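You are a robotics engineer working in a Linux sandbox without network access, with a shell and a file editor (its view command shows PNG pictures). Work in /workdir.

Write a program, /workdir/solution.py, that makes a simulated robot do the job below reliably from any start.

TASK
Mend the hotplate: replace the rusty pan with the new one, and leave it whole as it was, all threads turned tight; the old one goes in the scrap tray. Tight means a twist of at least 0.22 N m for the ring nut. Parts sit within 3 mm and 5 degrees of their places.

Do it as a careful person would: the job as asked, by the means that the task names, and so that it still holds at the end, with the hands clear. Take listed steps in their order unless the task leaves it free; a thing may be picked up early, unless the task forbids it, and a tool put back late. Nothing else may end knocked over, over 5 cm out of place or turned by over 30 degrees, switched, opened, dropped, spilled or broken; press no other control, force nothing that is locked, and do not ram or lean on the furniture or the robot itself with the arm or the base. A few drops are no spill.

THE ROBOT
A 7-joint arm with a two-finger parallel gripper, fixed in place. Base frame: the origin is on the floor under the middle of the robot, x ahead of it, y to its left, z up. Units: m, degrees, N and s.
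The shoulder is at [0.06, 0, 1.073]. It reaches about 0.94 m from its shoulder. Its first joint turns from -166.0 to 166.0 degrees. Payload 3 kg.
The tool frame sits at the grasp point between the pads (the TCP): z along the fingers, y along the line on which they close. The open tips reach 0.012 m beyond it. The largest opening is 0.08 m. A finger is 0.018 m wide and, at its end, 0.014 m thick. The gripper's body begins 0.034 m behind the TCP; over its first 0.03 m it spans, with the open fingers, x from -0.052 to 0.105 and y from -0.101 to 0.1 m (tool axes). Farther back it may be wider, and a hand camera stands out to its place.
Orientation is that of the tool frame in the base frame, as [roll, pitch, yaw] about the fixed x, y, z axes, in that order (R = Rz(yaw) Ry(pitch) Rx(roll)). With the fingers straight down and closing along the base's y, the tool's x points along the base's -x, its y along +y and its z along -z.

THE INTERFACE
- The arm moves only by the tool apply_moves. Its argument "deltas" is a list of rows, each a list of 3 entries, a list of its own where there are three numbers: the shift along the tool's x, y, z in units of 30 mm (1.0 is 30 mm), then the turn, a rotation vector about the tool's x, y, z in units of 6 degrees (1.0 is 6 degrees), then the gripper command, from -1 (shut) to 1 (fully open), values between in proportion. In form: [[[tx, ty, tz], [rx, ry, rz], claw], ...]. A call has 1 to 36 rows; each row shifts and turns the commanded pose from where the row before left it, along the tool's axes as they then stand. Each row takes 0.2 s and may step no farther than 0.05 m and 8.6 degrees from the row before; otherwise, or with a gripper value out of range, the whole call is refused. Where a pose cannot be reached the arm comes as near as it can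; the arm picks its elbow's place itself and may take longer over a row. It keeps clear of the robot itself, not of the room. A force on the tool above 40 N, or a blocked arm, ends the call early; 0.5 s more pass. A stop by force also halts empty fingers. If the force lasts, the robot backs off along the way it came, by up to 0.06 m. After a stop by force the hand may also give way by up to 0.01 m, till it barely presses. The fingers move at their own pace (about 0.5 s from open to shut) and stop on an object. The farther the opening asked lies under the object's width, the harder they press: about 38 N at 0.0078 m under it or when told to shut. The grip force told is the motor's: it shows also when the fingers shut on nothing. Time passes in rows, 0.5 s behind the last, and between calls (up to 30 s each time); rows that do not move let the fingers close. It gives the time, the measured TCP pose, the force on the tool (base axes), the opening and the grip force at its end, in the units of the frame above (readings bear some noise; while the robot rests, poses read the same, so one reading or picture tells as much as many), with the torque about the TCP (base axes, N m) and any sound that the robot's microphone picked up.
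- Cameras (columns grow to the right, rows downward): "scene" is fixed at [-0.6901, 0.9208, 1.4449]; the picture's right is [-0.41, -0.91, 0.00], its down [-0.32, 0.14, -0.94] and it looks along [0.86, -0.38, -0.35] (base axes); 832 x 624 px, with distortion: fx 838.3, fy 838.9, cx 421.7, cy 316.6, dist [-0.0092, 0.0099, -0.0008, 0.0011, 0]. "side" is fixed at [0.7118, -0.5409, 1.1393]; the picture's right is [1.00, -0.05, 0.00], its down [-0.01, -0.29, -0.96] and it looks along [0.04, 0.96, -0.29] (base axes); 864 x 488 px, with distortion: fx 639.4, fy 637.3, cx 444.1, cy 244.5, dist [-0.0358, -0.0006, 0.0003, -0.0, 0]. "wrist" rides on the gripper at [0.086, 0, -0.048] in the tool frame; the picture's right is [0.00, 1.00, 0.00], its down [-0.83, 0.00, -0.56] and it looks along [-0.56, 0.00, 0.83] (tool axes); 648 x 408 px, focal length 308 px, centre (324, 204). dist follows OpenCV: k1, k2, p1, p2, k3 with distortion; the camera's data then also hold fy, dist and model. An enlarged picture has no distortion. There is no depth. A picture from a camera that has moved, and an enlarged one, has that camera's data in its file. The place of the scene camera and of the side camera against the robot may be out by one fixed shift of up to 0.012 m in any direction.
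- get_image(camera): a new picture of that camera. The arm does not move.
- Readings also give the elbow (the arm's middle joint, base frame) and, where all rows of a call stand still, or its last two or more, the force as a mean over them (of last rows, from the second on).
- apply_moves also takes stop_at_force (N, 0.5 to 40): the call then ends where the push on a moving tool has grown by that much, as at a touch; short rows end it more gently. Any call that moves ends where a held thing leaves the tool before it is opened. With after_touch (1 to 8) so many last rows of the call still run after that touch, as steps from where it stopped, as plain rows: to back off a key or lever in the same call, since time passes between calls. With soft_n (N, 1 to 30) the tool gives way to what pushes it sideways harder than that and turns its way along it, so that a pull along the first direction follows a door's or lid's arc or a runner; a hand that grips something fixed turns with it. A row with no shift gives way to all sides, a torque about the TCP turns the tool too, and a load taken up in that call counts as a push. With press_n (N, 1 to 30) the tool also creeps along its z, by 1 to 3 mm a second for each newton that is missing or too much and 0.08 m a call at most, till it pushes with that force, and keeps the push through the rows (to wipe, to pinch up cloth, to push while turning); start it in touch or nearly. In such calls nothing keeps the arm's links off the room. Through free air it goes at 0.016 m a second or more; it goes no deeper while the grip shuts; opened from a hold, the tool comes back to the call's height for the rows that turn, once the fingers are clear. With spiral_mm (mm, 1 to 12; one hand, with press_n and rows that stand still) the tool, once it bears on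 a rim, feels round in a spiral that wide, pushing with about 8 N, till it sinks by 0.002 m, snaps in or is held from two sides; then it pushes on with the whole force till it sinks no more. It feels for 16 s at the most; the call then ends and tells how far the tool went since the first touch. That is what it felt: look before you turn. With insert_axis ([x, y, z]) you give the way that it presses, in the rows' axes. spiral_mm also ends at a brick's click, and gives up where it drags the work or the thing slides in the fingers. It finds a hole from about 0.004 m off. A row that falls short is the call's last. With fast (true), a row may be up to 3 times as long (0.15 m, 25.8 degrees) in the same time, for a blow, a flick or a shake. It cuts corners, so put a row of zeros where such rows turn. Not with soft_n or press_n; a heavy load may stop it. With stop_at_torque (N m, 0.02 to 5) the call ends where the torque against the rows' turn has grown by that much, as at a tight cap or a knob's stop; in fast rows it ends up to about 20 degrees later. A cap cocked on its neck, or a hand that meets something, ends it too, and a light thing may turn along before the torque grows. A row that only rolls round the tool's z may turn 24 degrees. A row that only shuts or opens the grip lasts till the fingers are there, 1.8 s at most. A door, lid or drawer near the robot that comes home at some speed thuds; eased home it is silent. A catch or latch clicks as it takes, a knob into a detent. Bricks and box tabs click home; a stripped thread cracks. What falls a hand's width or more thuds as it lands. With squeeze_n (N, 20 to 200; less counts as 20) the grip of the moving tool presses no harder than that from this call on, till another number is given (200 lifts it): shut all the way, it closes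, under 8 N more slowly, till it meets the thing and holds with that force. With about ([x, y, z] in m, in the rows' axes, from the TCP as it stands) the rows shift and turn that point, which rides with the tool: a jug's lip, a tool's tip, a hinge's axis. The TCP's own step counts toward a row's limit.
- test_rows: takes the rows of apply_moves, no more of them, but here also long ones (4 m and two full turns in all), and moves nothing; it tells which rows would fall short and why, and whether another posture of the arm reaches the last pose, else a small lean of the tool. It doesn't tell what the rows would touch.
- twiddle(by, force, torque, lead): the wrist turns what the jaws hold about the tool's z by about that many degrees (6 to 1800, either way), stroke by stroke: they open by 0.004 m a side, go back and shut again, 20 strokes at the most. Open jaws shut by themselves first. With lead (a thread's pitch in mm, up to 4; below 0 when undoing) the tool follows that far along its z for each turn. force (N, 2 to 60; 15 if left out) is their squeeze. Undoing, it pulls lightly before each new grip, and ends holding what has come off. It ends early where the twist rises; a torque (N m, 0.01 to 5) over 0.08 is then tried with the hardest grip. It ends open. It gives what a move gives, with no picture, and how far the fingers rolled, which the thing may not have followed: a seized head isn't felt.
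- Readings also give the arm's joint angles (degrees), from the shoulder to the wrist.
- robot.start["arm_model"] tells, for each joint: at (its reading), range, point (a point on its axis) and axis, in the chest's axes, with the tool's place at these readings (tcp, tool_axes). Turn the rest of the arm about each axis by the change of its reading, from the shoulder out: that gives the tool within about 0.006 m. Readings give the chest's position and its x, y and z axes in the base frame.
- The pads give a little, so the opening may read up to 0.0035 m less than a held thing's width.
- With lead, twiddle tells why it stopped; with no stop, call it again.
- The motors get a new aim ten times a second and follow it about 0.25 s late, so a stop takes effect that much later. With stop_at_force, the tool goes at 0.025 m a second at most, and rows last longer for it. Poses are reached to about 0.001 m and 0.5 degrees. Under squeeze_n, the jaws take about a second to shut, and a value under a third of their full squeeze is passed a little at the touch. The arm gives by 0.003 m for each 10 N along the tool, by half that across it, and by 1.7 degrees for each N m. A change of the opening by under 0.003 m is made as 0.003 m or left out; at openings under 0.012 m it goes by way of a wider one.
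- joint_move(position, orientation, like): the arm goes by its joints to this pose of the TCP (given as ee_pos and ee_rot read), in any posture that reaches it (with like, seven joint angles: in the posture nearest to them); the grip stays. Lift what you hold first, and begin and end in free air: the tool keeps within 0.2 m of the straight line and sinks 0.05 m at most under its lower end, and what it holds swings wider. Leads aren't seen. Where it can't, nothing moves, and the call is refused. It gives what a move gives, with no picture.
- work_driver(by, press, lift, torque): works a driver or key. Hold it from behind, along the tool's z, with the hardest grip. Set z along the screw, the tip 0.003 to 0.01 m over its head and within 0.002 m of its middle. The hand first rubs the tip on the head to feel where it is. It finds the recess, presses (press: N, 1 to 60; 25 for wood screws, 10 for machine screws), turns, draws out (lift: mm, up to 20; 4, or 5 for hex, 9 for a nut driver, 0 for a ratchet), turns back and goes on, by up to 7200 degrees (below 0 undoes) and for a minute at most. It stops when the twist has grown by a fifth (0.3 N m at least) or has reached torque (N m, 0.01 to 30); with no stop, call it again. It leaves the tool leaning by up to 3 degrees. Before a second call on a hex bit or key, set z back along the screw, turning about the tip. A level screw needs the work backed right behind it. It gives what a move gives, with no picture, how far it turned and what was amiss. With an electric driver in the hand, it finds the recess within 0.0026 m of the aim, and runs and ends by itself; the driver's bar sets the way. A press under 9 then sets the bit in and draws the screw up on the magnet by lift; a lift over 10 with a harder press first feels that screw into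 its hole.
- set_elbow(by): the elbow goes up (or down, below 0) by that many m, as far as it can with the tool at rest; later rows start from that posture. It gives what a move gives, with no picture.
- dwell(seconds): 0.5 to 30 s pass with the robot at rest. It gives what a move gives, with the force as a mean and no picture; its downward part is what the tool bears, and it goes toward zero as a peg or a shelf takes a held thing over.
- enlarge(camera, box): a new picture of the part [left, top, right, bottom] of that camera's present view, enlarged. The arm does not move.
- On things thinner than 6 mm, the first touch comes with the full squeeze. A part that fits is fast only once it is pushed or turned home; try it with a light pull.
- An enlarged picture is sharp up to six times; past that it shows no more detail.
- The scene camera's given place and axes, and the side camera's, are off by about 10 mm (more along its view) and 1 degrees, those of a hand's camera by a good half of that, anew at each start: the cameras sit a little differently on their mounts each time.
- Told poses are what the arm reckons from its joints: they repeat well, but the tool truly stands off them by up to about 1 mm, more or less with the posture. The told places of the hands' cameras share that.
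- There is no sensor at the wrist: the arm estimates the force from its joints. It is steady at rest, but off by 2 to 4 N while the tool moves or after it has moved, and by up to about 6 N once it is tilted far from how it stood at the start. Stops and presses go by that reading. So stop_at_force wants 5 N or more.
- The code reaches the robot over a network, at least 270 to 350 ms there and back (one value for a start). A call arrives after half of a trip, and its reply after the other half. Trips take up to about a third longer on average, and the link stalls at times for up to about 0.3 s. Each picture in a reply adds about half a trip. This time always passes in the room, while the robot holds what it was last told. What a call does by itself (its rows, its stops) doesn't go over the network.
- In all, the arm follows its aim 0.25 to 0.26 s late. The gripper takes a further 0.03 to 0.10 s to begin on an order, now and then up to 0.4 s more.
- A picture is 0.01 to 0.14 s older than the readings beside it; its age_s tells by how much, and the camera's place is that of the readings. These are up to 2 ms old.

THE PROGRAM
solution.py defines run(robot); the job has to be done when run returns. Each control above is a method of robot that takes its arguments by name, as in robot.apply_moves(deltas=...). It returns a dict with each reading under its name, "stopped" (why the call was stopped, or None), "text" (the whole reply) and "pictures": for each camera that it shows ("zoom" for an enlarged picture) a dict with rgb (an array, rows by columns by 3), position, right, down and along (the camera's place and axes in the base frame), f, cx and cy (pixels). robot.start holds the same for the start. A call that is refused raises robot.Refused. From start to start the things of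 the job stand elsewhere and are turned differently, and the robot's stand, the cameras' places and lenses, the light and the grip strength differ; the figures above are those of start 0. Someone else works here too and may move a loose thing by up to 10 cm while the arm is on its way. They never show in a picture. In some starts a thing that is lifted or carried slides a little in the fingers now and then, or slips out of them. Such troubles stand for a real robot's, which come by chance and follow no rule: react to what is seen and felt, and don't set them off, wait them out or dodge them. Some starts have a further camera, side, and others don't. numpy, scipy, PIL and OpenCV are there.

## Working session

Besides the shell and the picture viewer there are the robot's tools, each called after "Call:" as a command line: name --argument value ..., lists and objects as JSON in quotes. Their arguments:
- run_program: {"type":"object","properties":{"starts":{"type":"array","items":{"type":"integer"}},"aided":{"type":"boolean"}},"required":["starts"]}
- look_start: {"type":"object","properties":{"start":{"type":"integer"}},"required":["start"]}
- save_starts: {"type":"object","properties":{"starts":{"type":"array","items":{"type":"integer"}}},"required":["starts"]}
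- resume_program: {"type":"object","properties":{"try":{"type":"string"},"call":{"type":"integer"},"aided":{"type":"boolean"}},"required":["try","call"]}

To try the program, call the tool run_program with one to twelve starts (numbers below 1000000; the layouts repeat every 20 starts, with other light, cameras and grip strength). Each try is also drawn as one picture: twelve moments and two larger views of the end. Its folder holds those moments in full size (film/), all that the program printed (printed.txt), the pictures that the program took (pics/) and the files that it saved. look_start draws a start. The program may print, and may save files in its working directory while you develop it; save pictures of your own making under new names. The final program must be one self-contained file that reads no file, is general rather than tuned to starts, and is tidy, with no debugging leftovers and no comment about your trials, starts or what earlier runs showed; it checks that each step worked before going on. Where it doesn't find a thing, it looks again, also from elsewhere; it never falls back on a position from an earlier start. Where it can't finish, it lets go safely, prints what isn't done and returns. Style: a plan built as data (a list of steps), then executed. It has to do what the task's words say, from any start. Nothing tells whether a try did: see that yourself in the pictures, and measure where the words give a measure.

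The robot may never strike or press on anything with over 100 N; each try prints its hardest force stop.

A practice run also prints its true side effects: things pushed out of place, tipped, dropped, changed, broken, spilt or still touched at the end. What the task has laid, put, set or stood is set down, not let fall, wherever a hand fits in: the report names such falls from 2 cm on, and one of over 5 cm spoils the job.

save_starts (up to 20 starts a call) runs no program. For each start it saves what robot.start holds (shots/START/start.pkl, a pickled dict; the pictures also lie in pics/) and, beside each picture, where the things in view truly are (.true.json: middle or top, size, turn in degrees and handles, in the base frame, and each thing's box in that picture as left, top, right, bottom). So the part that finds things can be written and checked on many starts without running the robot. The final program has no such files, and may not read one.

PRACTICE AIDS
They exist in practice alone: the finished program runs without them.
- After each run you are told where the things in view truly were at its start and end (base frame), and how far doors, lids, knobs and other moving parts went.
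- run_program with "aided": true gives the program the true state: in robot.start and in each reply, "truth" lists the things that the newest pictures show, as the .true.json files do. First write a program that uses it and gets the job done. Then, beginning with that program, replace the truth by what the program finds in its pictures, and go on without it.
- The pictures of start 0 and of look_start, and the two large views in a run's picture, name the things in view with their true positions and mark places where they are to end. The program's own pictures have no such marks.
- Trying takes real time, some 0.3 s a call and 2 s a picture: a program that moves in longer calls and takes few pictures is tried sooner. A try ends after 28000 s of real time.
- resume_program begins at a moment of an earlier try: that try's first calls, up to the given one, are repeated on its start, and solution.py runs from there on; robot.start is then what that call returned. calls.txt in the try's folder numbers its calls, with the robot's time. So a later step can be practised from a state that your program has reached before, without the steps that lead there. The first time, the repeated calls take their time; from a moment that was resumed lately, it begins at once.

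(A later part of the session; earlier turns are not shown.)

View /workdir/pics/t.png

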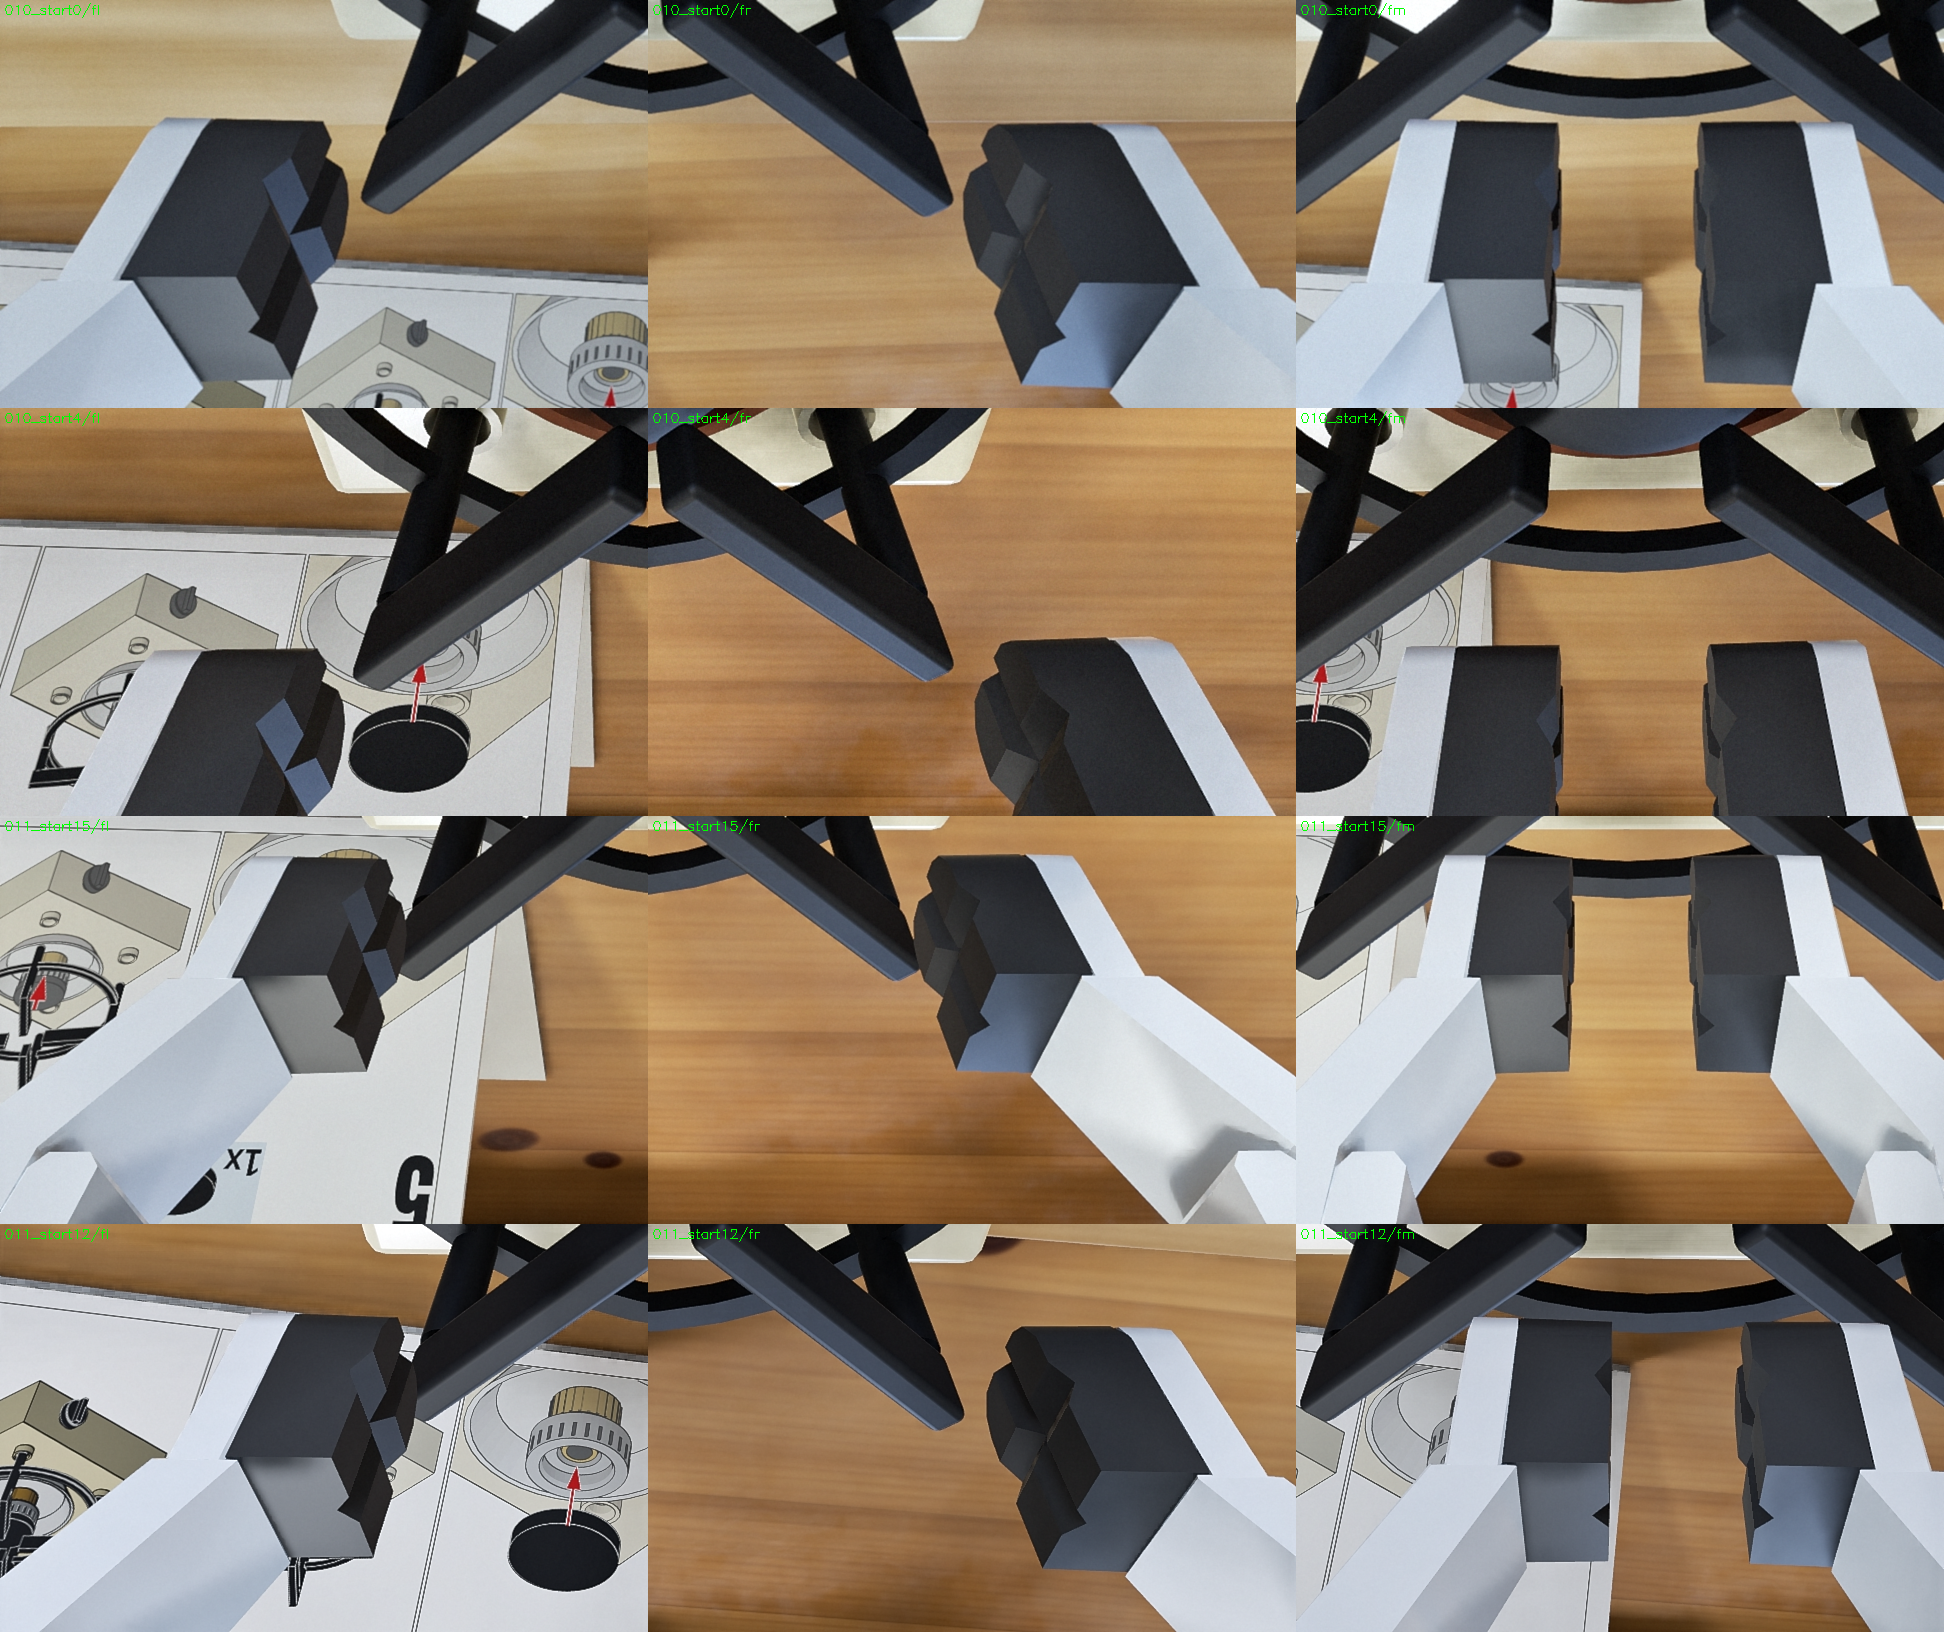

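```bash
cd /workdir; ls; cat lib0.py; cat truth.py; ls runs; ls runs/010_start0
```

```text
ba0.py
chk.py
lib0.py
mont.py
ortho.py
pics
runs
shots
solution.py
start0
summ.py
tile.py
truth.py
import numpy as np, cv2, json, pickle
from scipy.spatial.transform import Rotation as Rot
R0=np.diag([-1.,1,-1])
def ori(psi,lean=(0,0,0)):
    return Rot.from_euler('z',psi,degrees=True).as_matrix()@R0@Rot.from_rotvec(np.radians(lean)).as_matrix()
def unit(a): return np.array([np.cos(np.radians(a)),np.sin(np.radians(a)),0])
Z=np.array([0,0,1.])
class A:
    def __init__(s,robot):
        s.r=robot; s.last=robot.start; s.sync(); s.claw=1.0 if s.last['finger_force']<5 and s.last['finger_gap']>0.075 else (-1.0 if s.last['finger_force']>5 else s.last['finger_gap']/0.04-1); s.n=0
    def meas(s):
        return np.array(s.last['ee_pos']),Rot.from_euler('xyz',s.last['ee_rot'],degrees=True).as_matrix()
    def sync(s):
        s.p,s.R=s.meas()
        q=s.last['joint angles']; g=q[0]+q[2]-q[6]
        psi=np.degrees(np.arctan2(-s.R[1,0]-s.R[0,1],-s.R[0,0]+s.R[1,1]))
        s.psi=psi+360*np.round((g-psi)/360)
        s.lean=np.degrees(Rot.from_matrix(ori(s.psi).T@s.R).as_rotvec())
    def go(s,p,psi=None,lean=None,step=0.04,rs=8,hold=0,**k):
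        p=np.array(p,float)
        psi=s.psi if psi is None else psi
        lean=s.lean if lean is None else np.array(lean,float)
        n=int(max(1,np.ceil(np.linalg.norm(p-s.p)/step),np.ceil((abs(psi-s.psi)+np.linalg.norm(lean-s.lean))/rs)))
        rows=[];Rc=s.R
        for i in range(1,n+1):
            Rn=ori(s.psi+(psi-s.psi)*i/n,s.lean+(lean-s.lean)*i/n)
            rows.append([list(Rc.T@(p-s.p)/n/0.03),list(np.degrees(Rot.from_matrix(Rc.T@Rn).as_rotvec())/6),s.claw]); Rc=Rn
        rows+=[[[0,0,0],[0,0,0],s.claw]]*hold
        for i in range(0,len(rows),36):
            s.last=s.r.apply_moves(deltas=rows[i:i+36],**k)
            if s.last['stopped']: break
        s.p,s.R,s.psi,s.lean=p,Rc,psi,lean
        if s.last['stopped'] or np.linalg.norm(s.meas()[0]-p)>0.004: s.sync()
        s.show('go'); return s.last
    def show(s,t):
        l=s.last; print(t,l['time_s'],l['ee_pos'],l['ee_rot'],'F',l['ft_force'],'M',l['moment'],'gap',l['finger_gap'],l['finger_force'],l['stopped'])
        for ln in l['text'].split('\n'):
            if ln.split(':')[0] not in ('time_s','ee_pos','ee_rot','ft_force','moment','finger_gap','finger_force','joint angles','elbow','chest position','chest axes',"joints allow a turn about the tool's z of"): print('     |',ln)
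    def grip(s,gap,**k):
        s.claw=gap/0.04-1; s.last=s.r.apply_moves(deltas=[[[0,0,0],[0,0,0],s.claw]],**k); s.show('grip'); return s.last
    def save(s,name,r,cam):
        p=r['pictures'][cam]
        cv2.imwrite(name+'.png',p['rgb'][:,:,::-1]); d=dict(p); d['ee_pos']=s.last['ee_pos']; d['ee_rot']=s.last['ee_rot']; d['gap']=s.last['finger_gap']; d['truth']=r.get('truth'); pickle.dump(d,open(name+'.pkl','wb'))
    def zoom(s,name,cam,box):
        r=s.r.enlarge(camera=cam,box=[int(b) for b in box]); s.save(name,r,'zoom'); return r
    def pic(s,name,cam='wrist',who=None):
        r=s.r.get_image(camera=cam); s.save(name,r,cam)
        for t in r.get('truth') or []:
            if t['name']==who: print('   truth',t)
        return r
    def side(s,name,pt,size=0.15,cam='side'):
        p=s.r.start['pictures'].get(cam) or s.r.get_image(camera=cam)['pictures'][cam]
        d=np.array(pt)-p['position']; z=d@p['along']; u=p['cx']+p['f']*(d@p['right'])/z; v=p['cy']+p['f']*(d@p['down'])/z; h=p['f']*size/2/z
        H,W=p['rgb'].shape[:2]
        return s.zoom(name,cam,[max(0,u-h),max(0,v-h*.5),min(W,u+h),min(H,v+h*.5)])
import pickle,glob,numpy as np
def rdir(i): return 'runs/%s_start%d'%('010' if i<10 else '011',i)
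def load(f): return pickle.load(open(f,'rb'))
def truth(i):
    T={}
    for f in glob.glob(rdir(i)+'/*.pkl'):
        for t in load(f)['truth'] or []:
            if 'centre' in t: T[t['name']]=t
    return T
002_start0
003_start0
004_start0
005_start0
006_start0
007_start0
008_start0
009_start0
010_start0
010_start1
010_start2
010_start3
010_start4
010_start5
010_start6
010_start7
010_start8
010_start9
011_start10
011_start11
011_start12
011_start13
011_start14
011_start15
011_start16
011_start17
011_start18
011_start19
c0.pkl
c0.png
c1.pkl
c1.png
c2.pkl
c2.png
c3.pkl
c3.png
c4.pkl
c4.png
c5.pkl
c5.png
c6.pkl
c6.png
c7.pkl
c7.png
calls.txt
film
film.png
fl.pkl
fl.png
fm.pkl
fm.png
fr.pkl
fr.png
o0.pkl
o0.png
o1.pkl
o1.png
o2.pkl
o2.png
pics
printed.txt
solution.py
```

```bash
cd /workdir; cat solution.py | tail -60; cat tile.py; cat shots/0/pics/000_wrist.true.json 2>/dev/null | head -120
```

```text
        s.r=robot; s.last=robot.start; s.sync(); s.claw=1.0 if s.last['finger_force']<5 and s.last['finger_gap']>0.075 else (-1.0 if s.last['finger_force']>5 else s.last['finger_gap']/0.04-1); s.n=0
    def meas(s):
        return np.array(s.last['ee_pos']),Rot.from_euler('xyz',s.last['ee_rot'],degrees=True).as_matrix()
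    def sync(s):
        s.p,s.R=s.meas()
        q=s.last['joint angles']; g=q[0]+q[2]-q[6]
        psi=np.degrees(np.arctan2(-s.R[1,0]-s.R[0,1],-s.R[0,0]+s.R[1,1]))
        s.psi=psi+360*np.round((g-psi)/360)
        s.lean=np.degrees(Rot.from_matrix(ori(s.psi).T@s.R).as_rotvec())
    def go(s,p,psi=None,lean=None,step=0.04,rs=8,hold=0,**k):
        p=np.array(p,float)
        psi=s.psi if psi is None else psi
        lean=s.lean if lean is None else np.array(lean,float)
        n=int(max(1,np.ceil(np.linalg.norm(p-s.p)/step),np.ceil((abs(psi-s.psi)+np.linalg.norm(lean-s.lean))/rs)))
        rows=[];Rc=s.R
        for i in range(1,n+1):
            Rn=ori(s.psi+(psi-s.psi)*i/n,s.lean+(lean-s.lean)*i/n)
            rows.append([list(Rc.T@(p-s.p)/n/0.03),list(np.degrees(Rot.from_matrix(Rc.T@Rn).as_rotvec())/6),s.claw]); Rc=Rn
        rows+=[[[0,0,0],[0,0,0],s.claw]]*hold
        for i in range(0,len(rows),36):
            s.last=s.r.apply_moves(deltas=rows[i:i+36],**k)
            if s.last['stopped']: break
        s.p,s.R,s.psi,s.lean=p,Rc,psi,lean
        if s.last['stopped'] or np.linalg.norm(s.meas()[0]-p)>0.004: s.sync()
        s.show('go'); return s.last
    def show(s,t):
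        l=s.last; print(t,l['time_s'],l['ee_pos'],l['ee_rot'],'F',l['ft_force'],'M',l['moment'],'gap',l['finger_gap'],l['finger_force'],l['stopped'])
        for ln in l['text'].split('\n'):
            if ln.split(':')[0] not in ('time_s','ee_pos','ee_rot','ft_force','moment','finger_gap','finger_force','joint angles','elbow','chest position','chest axes',"joints allow a turn about the tool's z of"): print('     |',ln)
    def grip(s,gap,**k):
        s.claw=gap/0.04-1; s.last=s.r.apply_moves(deltas=[[[0,0,0],[0,0,0],s.claw]],**k); s.show('grip'); return s.last
    def save(s,name,r,cam):
        p=r['pictures'][cam]
        cv2.imwrite(name+'.png',p['rgb'][:,:,::-1]); d=dict(p); d['ee_pos']=s.last['ee_pos']; d['ee_rot']=s.last['ee_rot']; d['gap']=s.last['finger_gap']; d['truth']=r.get('truth'); pickle.dump(d,open(name+'.pkl','wb'))
    def zoom(s,name,cam,box):
        r=s.r.enlarge(camera=cam,box=[int(b) for b in box]); s.save(name,r,'zoom'); return r
    def pic(s,name,cam='wrist',who=None):
        r=s.r.get_image(camera=cam); s.save(name,r,cam)
        for t in r.get('truth') or []:
            if t['name']==who: print('   truth',t)
        return r
    def side(s,name,pt,size=0.15,cam='side'):
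        p=s.r.start['pictures'].get(cam) or s.r.get_image(camera=cam)['pictures'][cam]
        d=np.array(pt)-p['position']; z=d@p['along']; u=p['cx']+p['f']*(d@p['right'])/z; v=p['cy']+p['f']*(d@p['down'])/z; h=p['f']*size/2/z
        H,W=p['rgb'].shape[:2]
        return s.zoom(name,cam,[max(0,u-h),max(0,v-h*.5),min(W,u+h),min(H,v+h*.5)])
def run(robot):
    a=A(robot); a.show=lambda t: print(t,a.last['stopped'],'reach' in a.last['text'],a.last['joint angles']) 
    T={t['name']:t for t in robot.start['truth']}
    c=np.array(T['ring nut']['centre'])*[1,1,0]; hy=T['hotplate']['yaw']
    S=np.array([0.06,0,0]); az=np.degrees(np.arctan2(a.p[1],a.p[0]-0.06))
    a.go(S+0.42*unit(az)+1.25*Z,az,(0,10,0)); a.pic('o0')
    psi=hy+90; back=unit(psi); right=unit(hy)
    a.go(c-0.25*back+1.22*Z,psi,(0,12,0)); a.pic('o1')
    a.go(c-0.25*back-0.33*right+1.18*Z,psi,(0,12,0)); a.pic('o2')
    k=0
    for dpsi,off,z,lean in [(0,0.04,1.02,(0,0,0)),(-80,0.01,0.98,(0,0,0)),(0,0.01,0.98,(0,0,0)),(80,0.01,0.98,(0,0,0)),(160,0.01,0.98,(0,0,0)),(90,0.05,0.98,(25,0,0)),(0,0.09,0.98,(0,-20,0)),(0,0.01,0.93,(0,0,0))]:
        a.go(c-off*back+z*Z,psi+dpsi,lean); a.pic('c%d'%k); k+=1
    a.zoom('fl','wrist',[80,270,300,408]); a.zoom('fr','wrist',[348,270,568,408])
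    a.grip(0.014); a.zoom('fm','wrist',[214,270,434,408])
import sys,cv2,numpy as np,os
out=sys.argv[1]; cols=int(sys.argv[2]); w=int(sys.argv[3]); fs=sys.argv[4:]
ims=[]
for f in fs:
    im=cv2.imread(f); h=int(w*408/648)
    sc=min(w/im.shape[1],h/im.shape[0]); im=cv2.resize(im,None,fx=sc,fy=sc,interpolation=cv2.INTER_AREA)
    c=np.zeros((h,w,3),np.uint8); c[:im.shape[0],:im.shape[1]]=im[:h,:w]
    cv2.putText(c,'/'.join(f.split('/')[-2:])[:-4],(4,14),0,0.45,(0,255,0),1); ims.append(c)
while len(ims)%cols: ims.append(np.zeros_like(ims[0]))
cv2.imwrite(out,np.vstack([np.hstack(ims[i:i+cols]) for i in range(0,len(ims),cols)]))
{"time_s": 0.0, "things": [{"name": "hotplate", "centre": [0.669, 0.31, 0.793], "size": [0.21, 0.25, 0.093], "yaw": -49.0, "tilt": 0, "foot_top_z": [0.747, 0.84], "box": [311, 169, 498, 325]}, {"name": "new pan", "centre": [0.817, 0.157, 0.756], "size": [0.124, 0.124, 0.018], "yaw": -93.0, "tilt": 0, "foot_top_z": [0.747, 0.765], "box": [274, 281, 341, 326]}, {"name": "flame crown", "centre": [0.67, 0.311, 0.839], "size": [0.052, 0.052, 0.02], "yaw": -49.0, "tilt": 0, "foot_top_z": [0.829, 0.849], "box": [390, 268, 422, 290]}, {"name": "burner cap", "centre": [0.67, 0.311, 0.85], "size": [0.055, 0.055, 0.016], "yaw": -49.0, "tilt": 0, "foot_top_z": [0.842, 0.858], "box": [391, 275, 434, 307]}, {"name": "pot grate", "centre": [0.67, 0.311, 0.844], "size": [0.18, 0.18, 0.068], "yaw": -49.0, "tilt": 0, "foot_top_z": [0.81, 0.878], "box": [344, 221, 487, 347]}, {"name": "ring nut", "centre": [0.67, 0.311, 0.821], "size": [0.037, 0.037, 0.016], "yaw": -49.0, "tilt": 0, "foot_top_z": [0.813, 0.829], "box": [393, 261, 420, 275]}, {"name": "rusty pan", "centre": [0.67, 0.311, 0.819], "size": [0.124, 0.124, 0.018], "yaw": -49.0, "tilt": 0, "foot_top_z": [0.81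, 0.828], "box": [365, 244, 453, 297]}, {"name": "scrap tray", "top": [0.562, 0.497, 0.751], "size": [0.152, 0.142], "yaw": -48.0}]}
```

```bash
cd /workdir; python tile.py /tmp/a.png 3 648 runs/010_start0/{o0,o1,o2,c0,c1,c2,c5,c6,c7}.png
```

```text
(no output)
```

View /tmp/a.png

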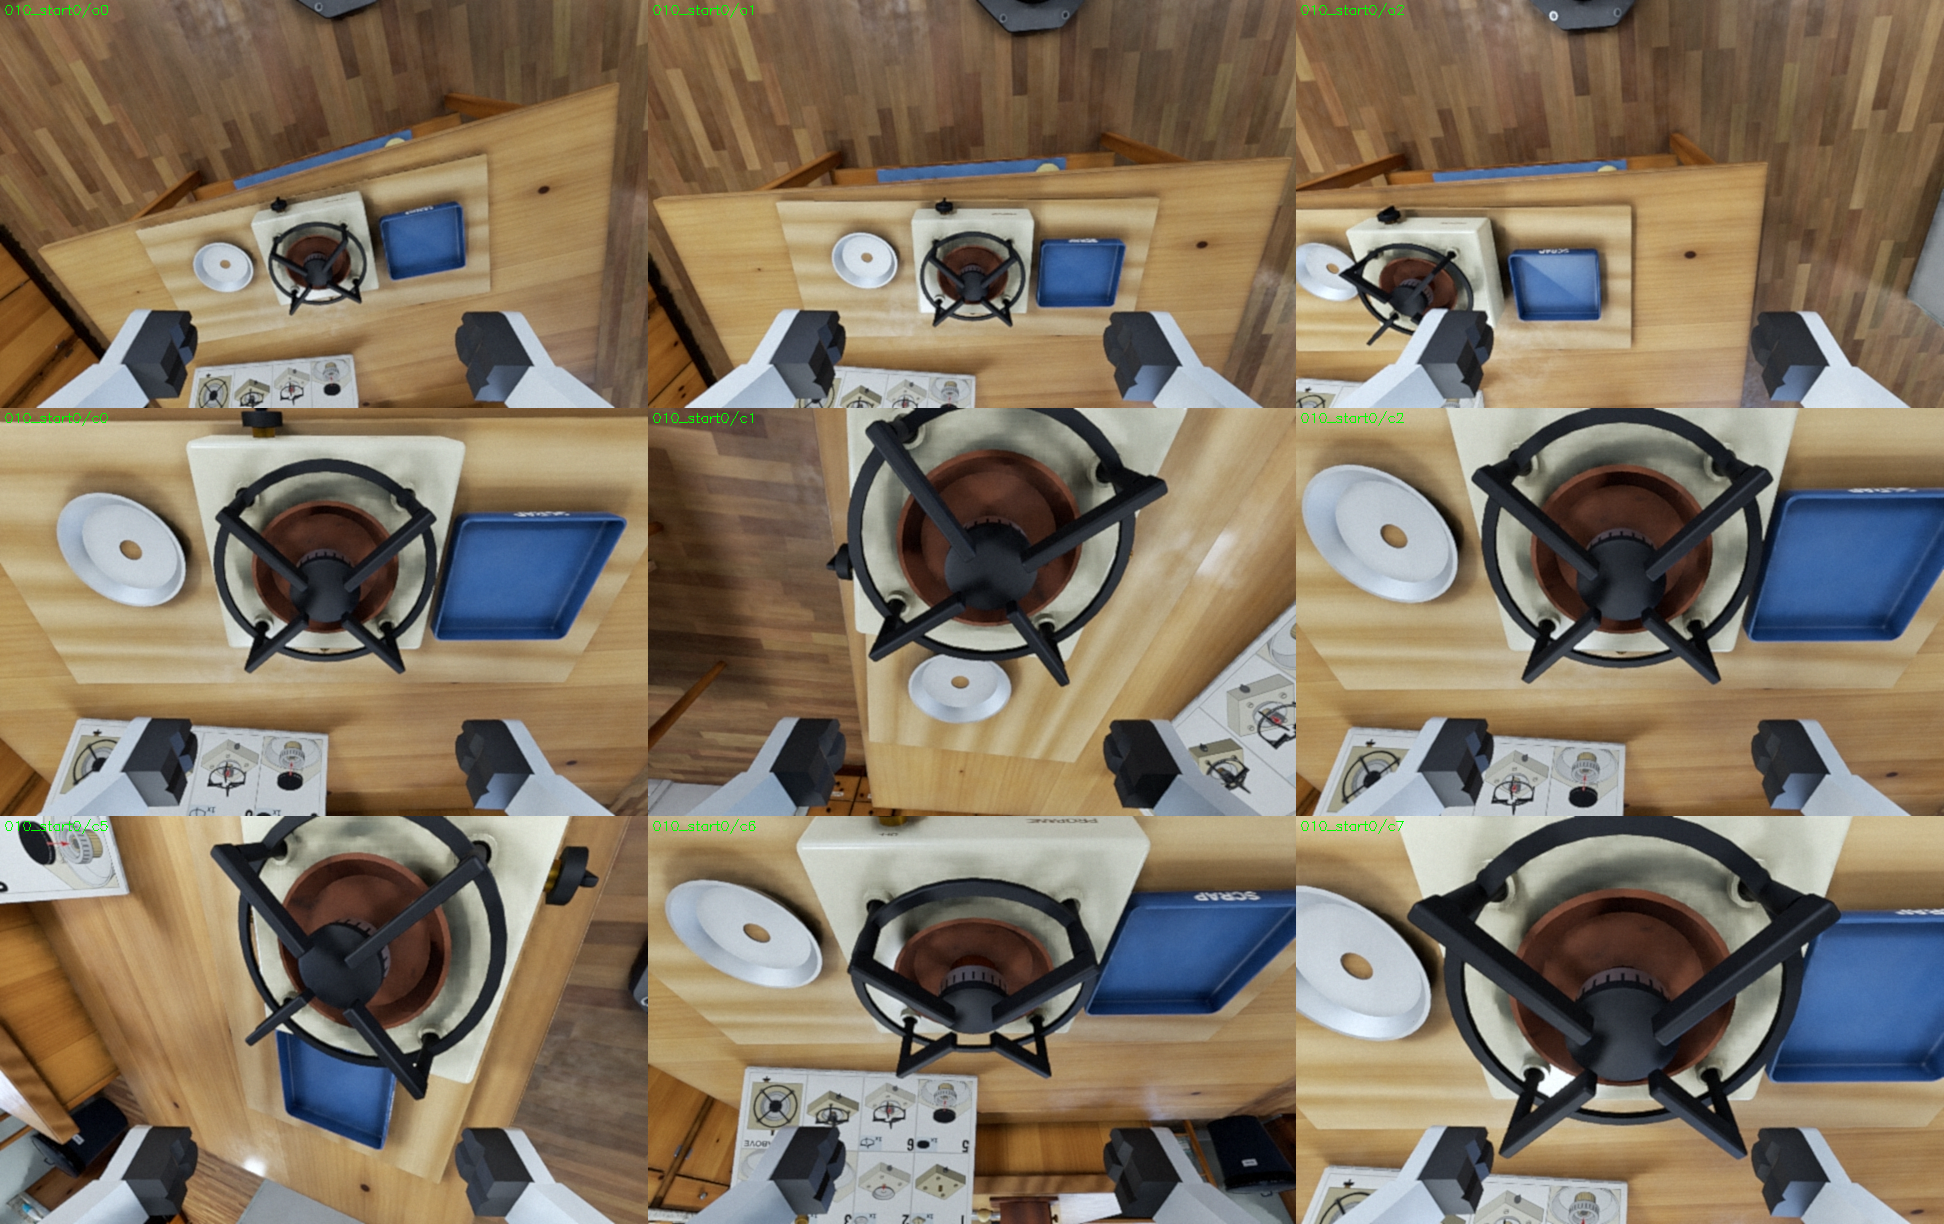

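```bash
cd /workdir; ls runs/004_start0 runs/006_start0 runs/007_start0 runs/008_start0 | grep -v pkl | tr '\n' ' '; python tile.py /tmp/a.png 4 486 runs/004_start0/{a0,a1,a2,a3,a4,a6,b0,b1,b2,b3,f0,f1,f2,f3,n0}.png runs/006_start0/{n2,n3,n3y,n4,p0}.png
```

```text
runs/004_start0: a0.png a1.png a2.png a3.png a3s.png a4.png a5.png a6.png b0.png b0s.png b0z.png b1.png b2.png b2s.png b3.png b3z.png calls.txt f0.png f0s.png f0z.png f1.png f2.png f2s.png f3.png f3z.png film film.png n0.png n0s.png n0z.png pics printed.txt solution.py  runs/006_start0: calls.txt film film.png n2.png n2s.png n3.png n3s.png n3y.png n3z.png n4.png n4z.png p0.png pics printed.txt solution.py  runs/007_start0: calls.txt film film.png pics printed.txt q0_0.png q0_1.png q0_1s.png q0_2.png q0_2s.png q0_3.png q0_3s.png q0_4.png q0_4s.png q0_5.png q20_0.png q20_1.png q20_1s.png q20_2.png q20_2s.png q20_3.png q20_3s.png q20_4.png q20_4s.png q20_5.png solution.py  runs/008_start0: calls.txt film film.png m0.png m0z.png m1.png pics printed.txt solution.py t0.png t0s.png t1.png t1s.png 
```

View /tmp/a.png

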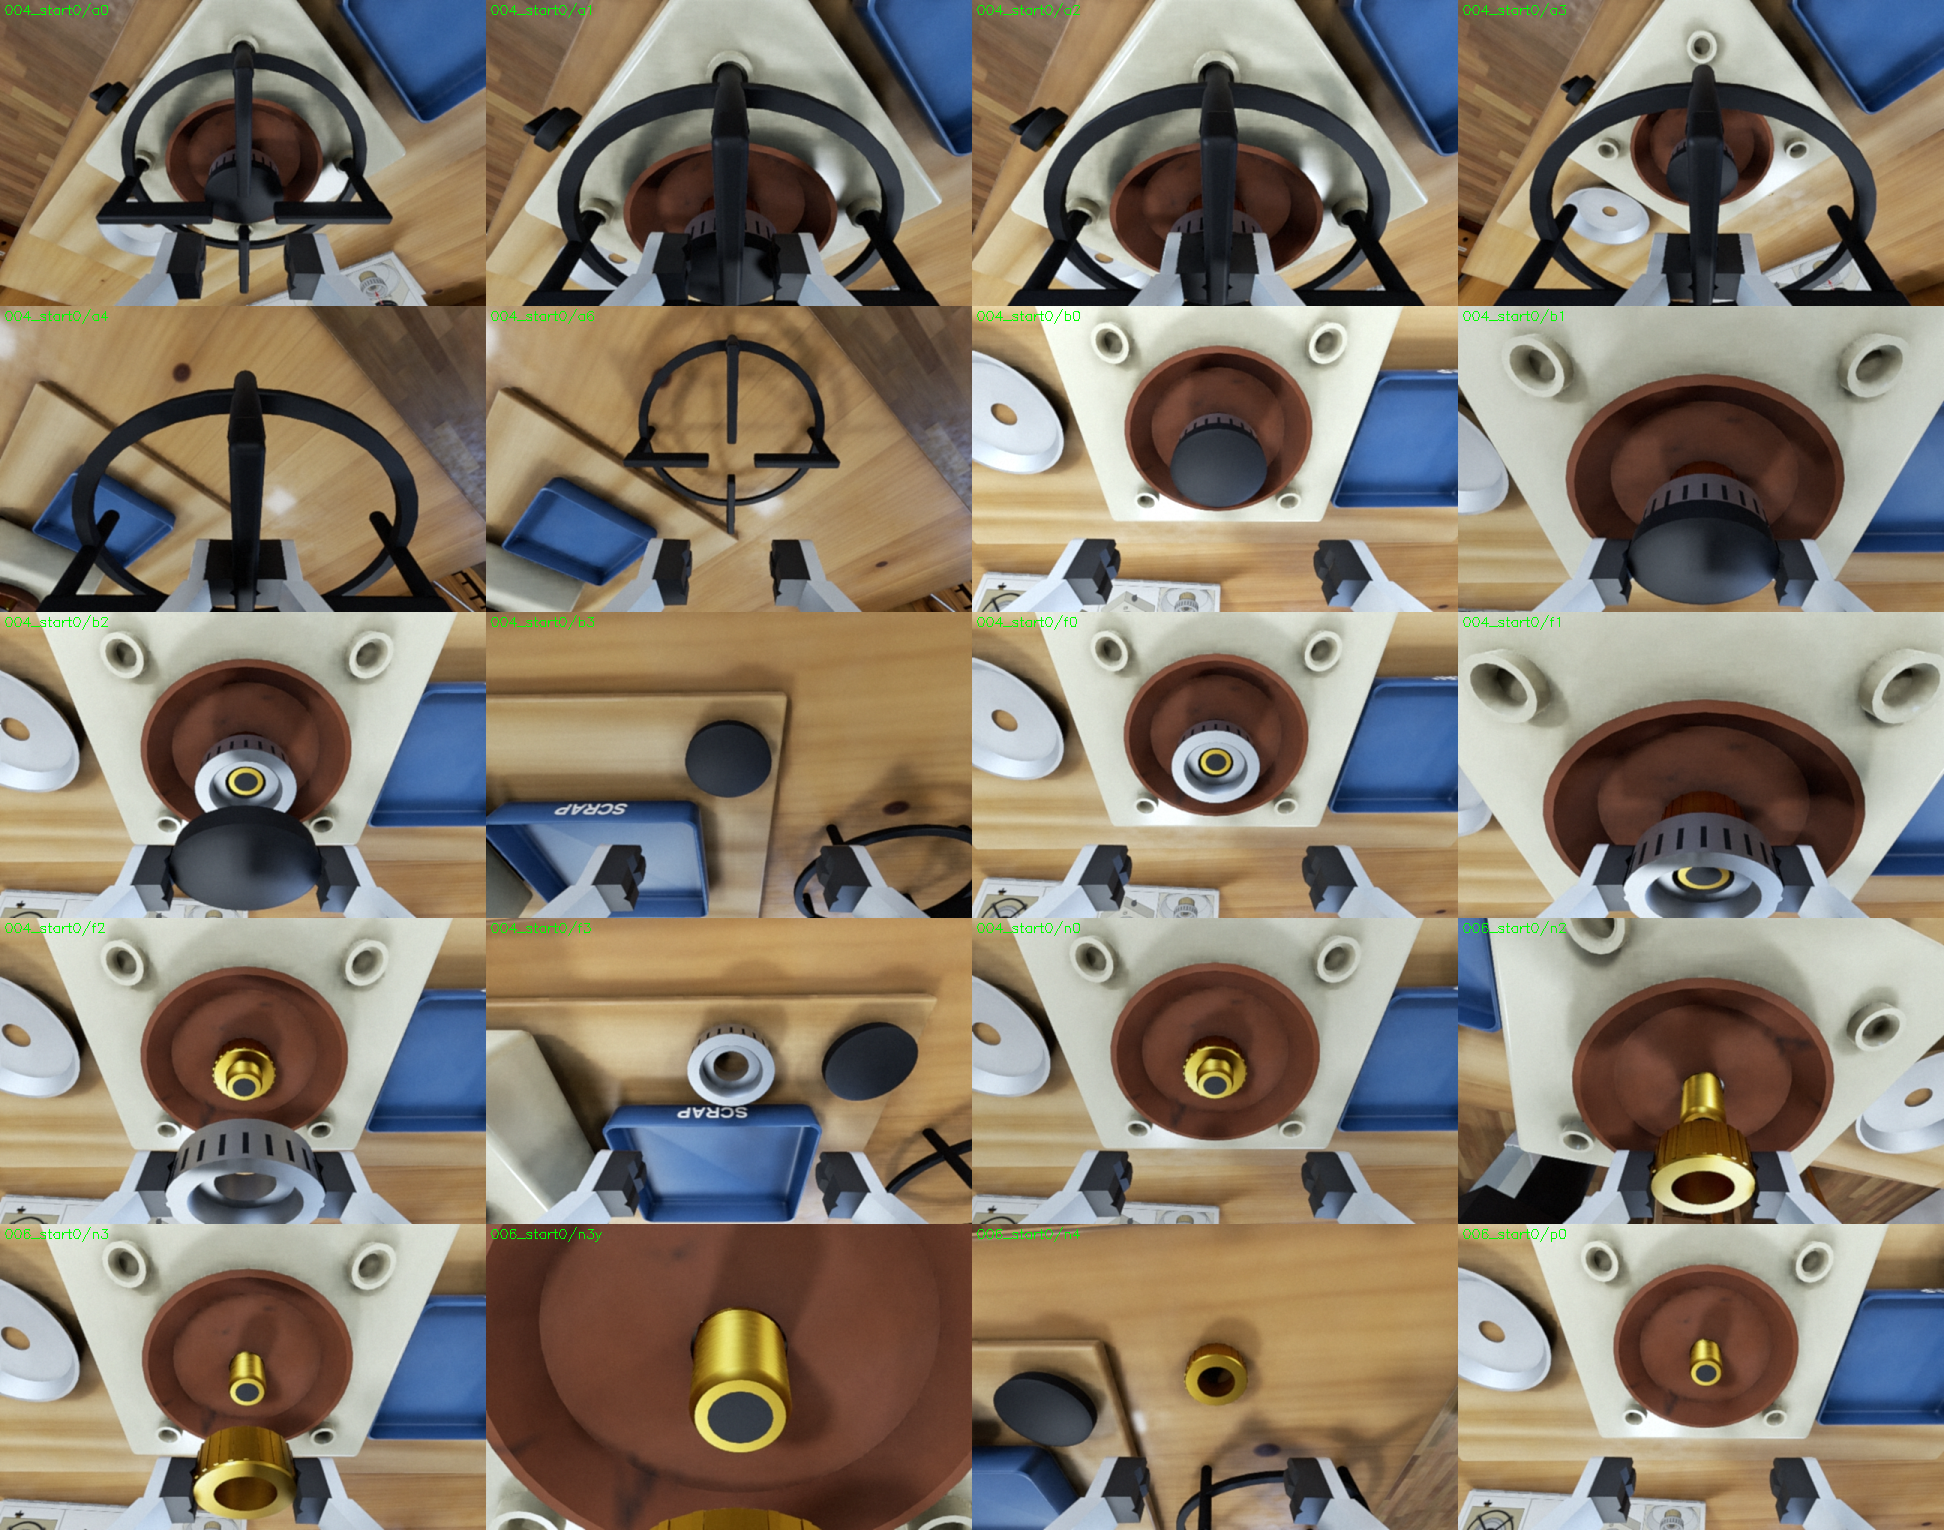

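```bash
cd /workdir; python tile.py /tmp/a.png 4 486 runs/010_start{0..9}/o0.png runs/011_start{10..19}/o0.png
```

```text
(no output)
```

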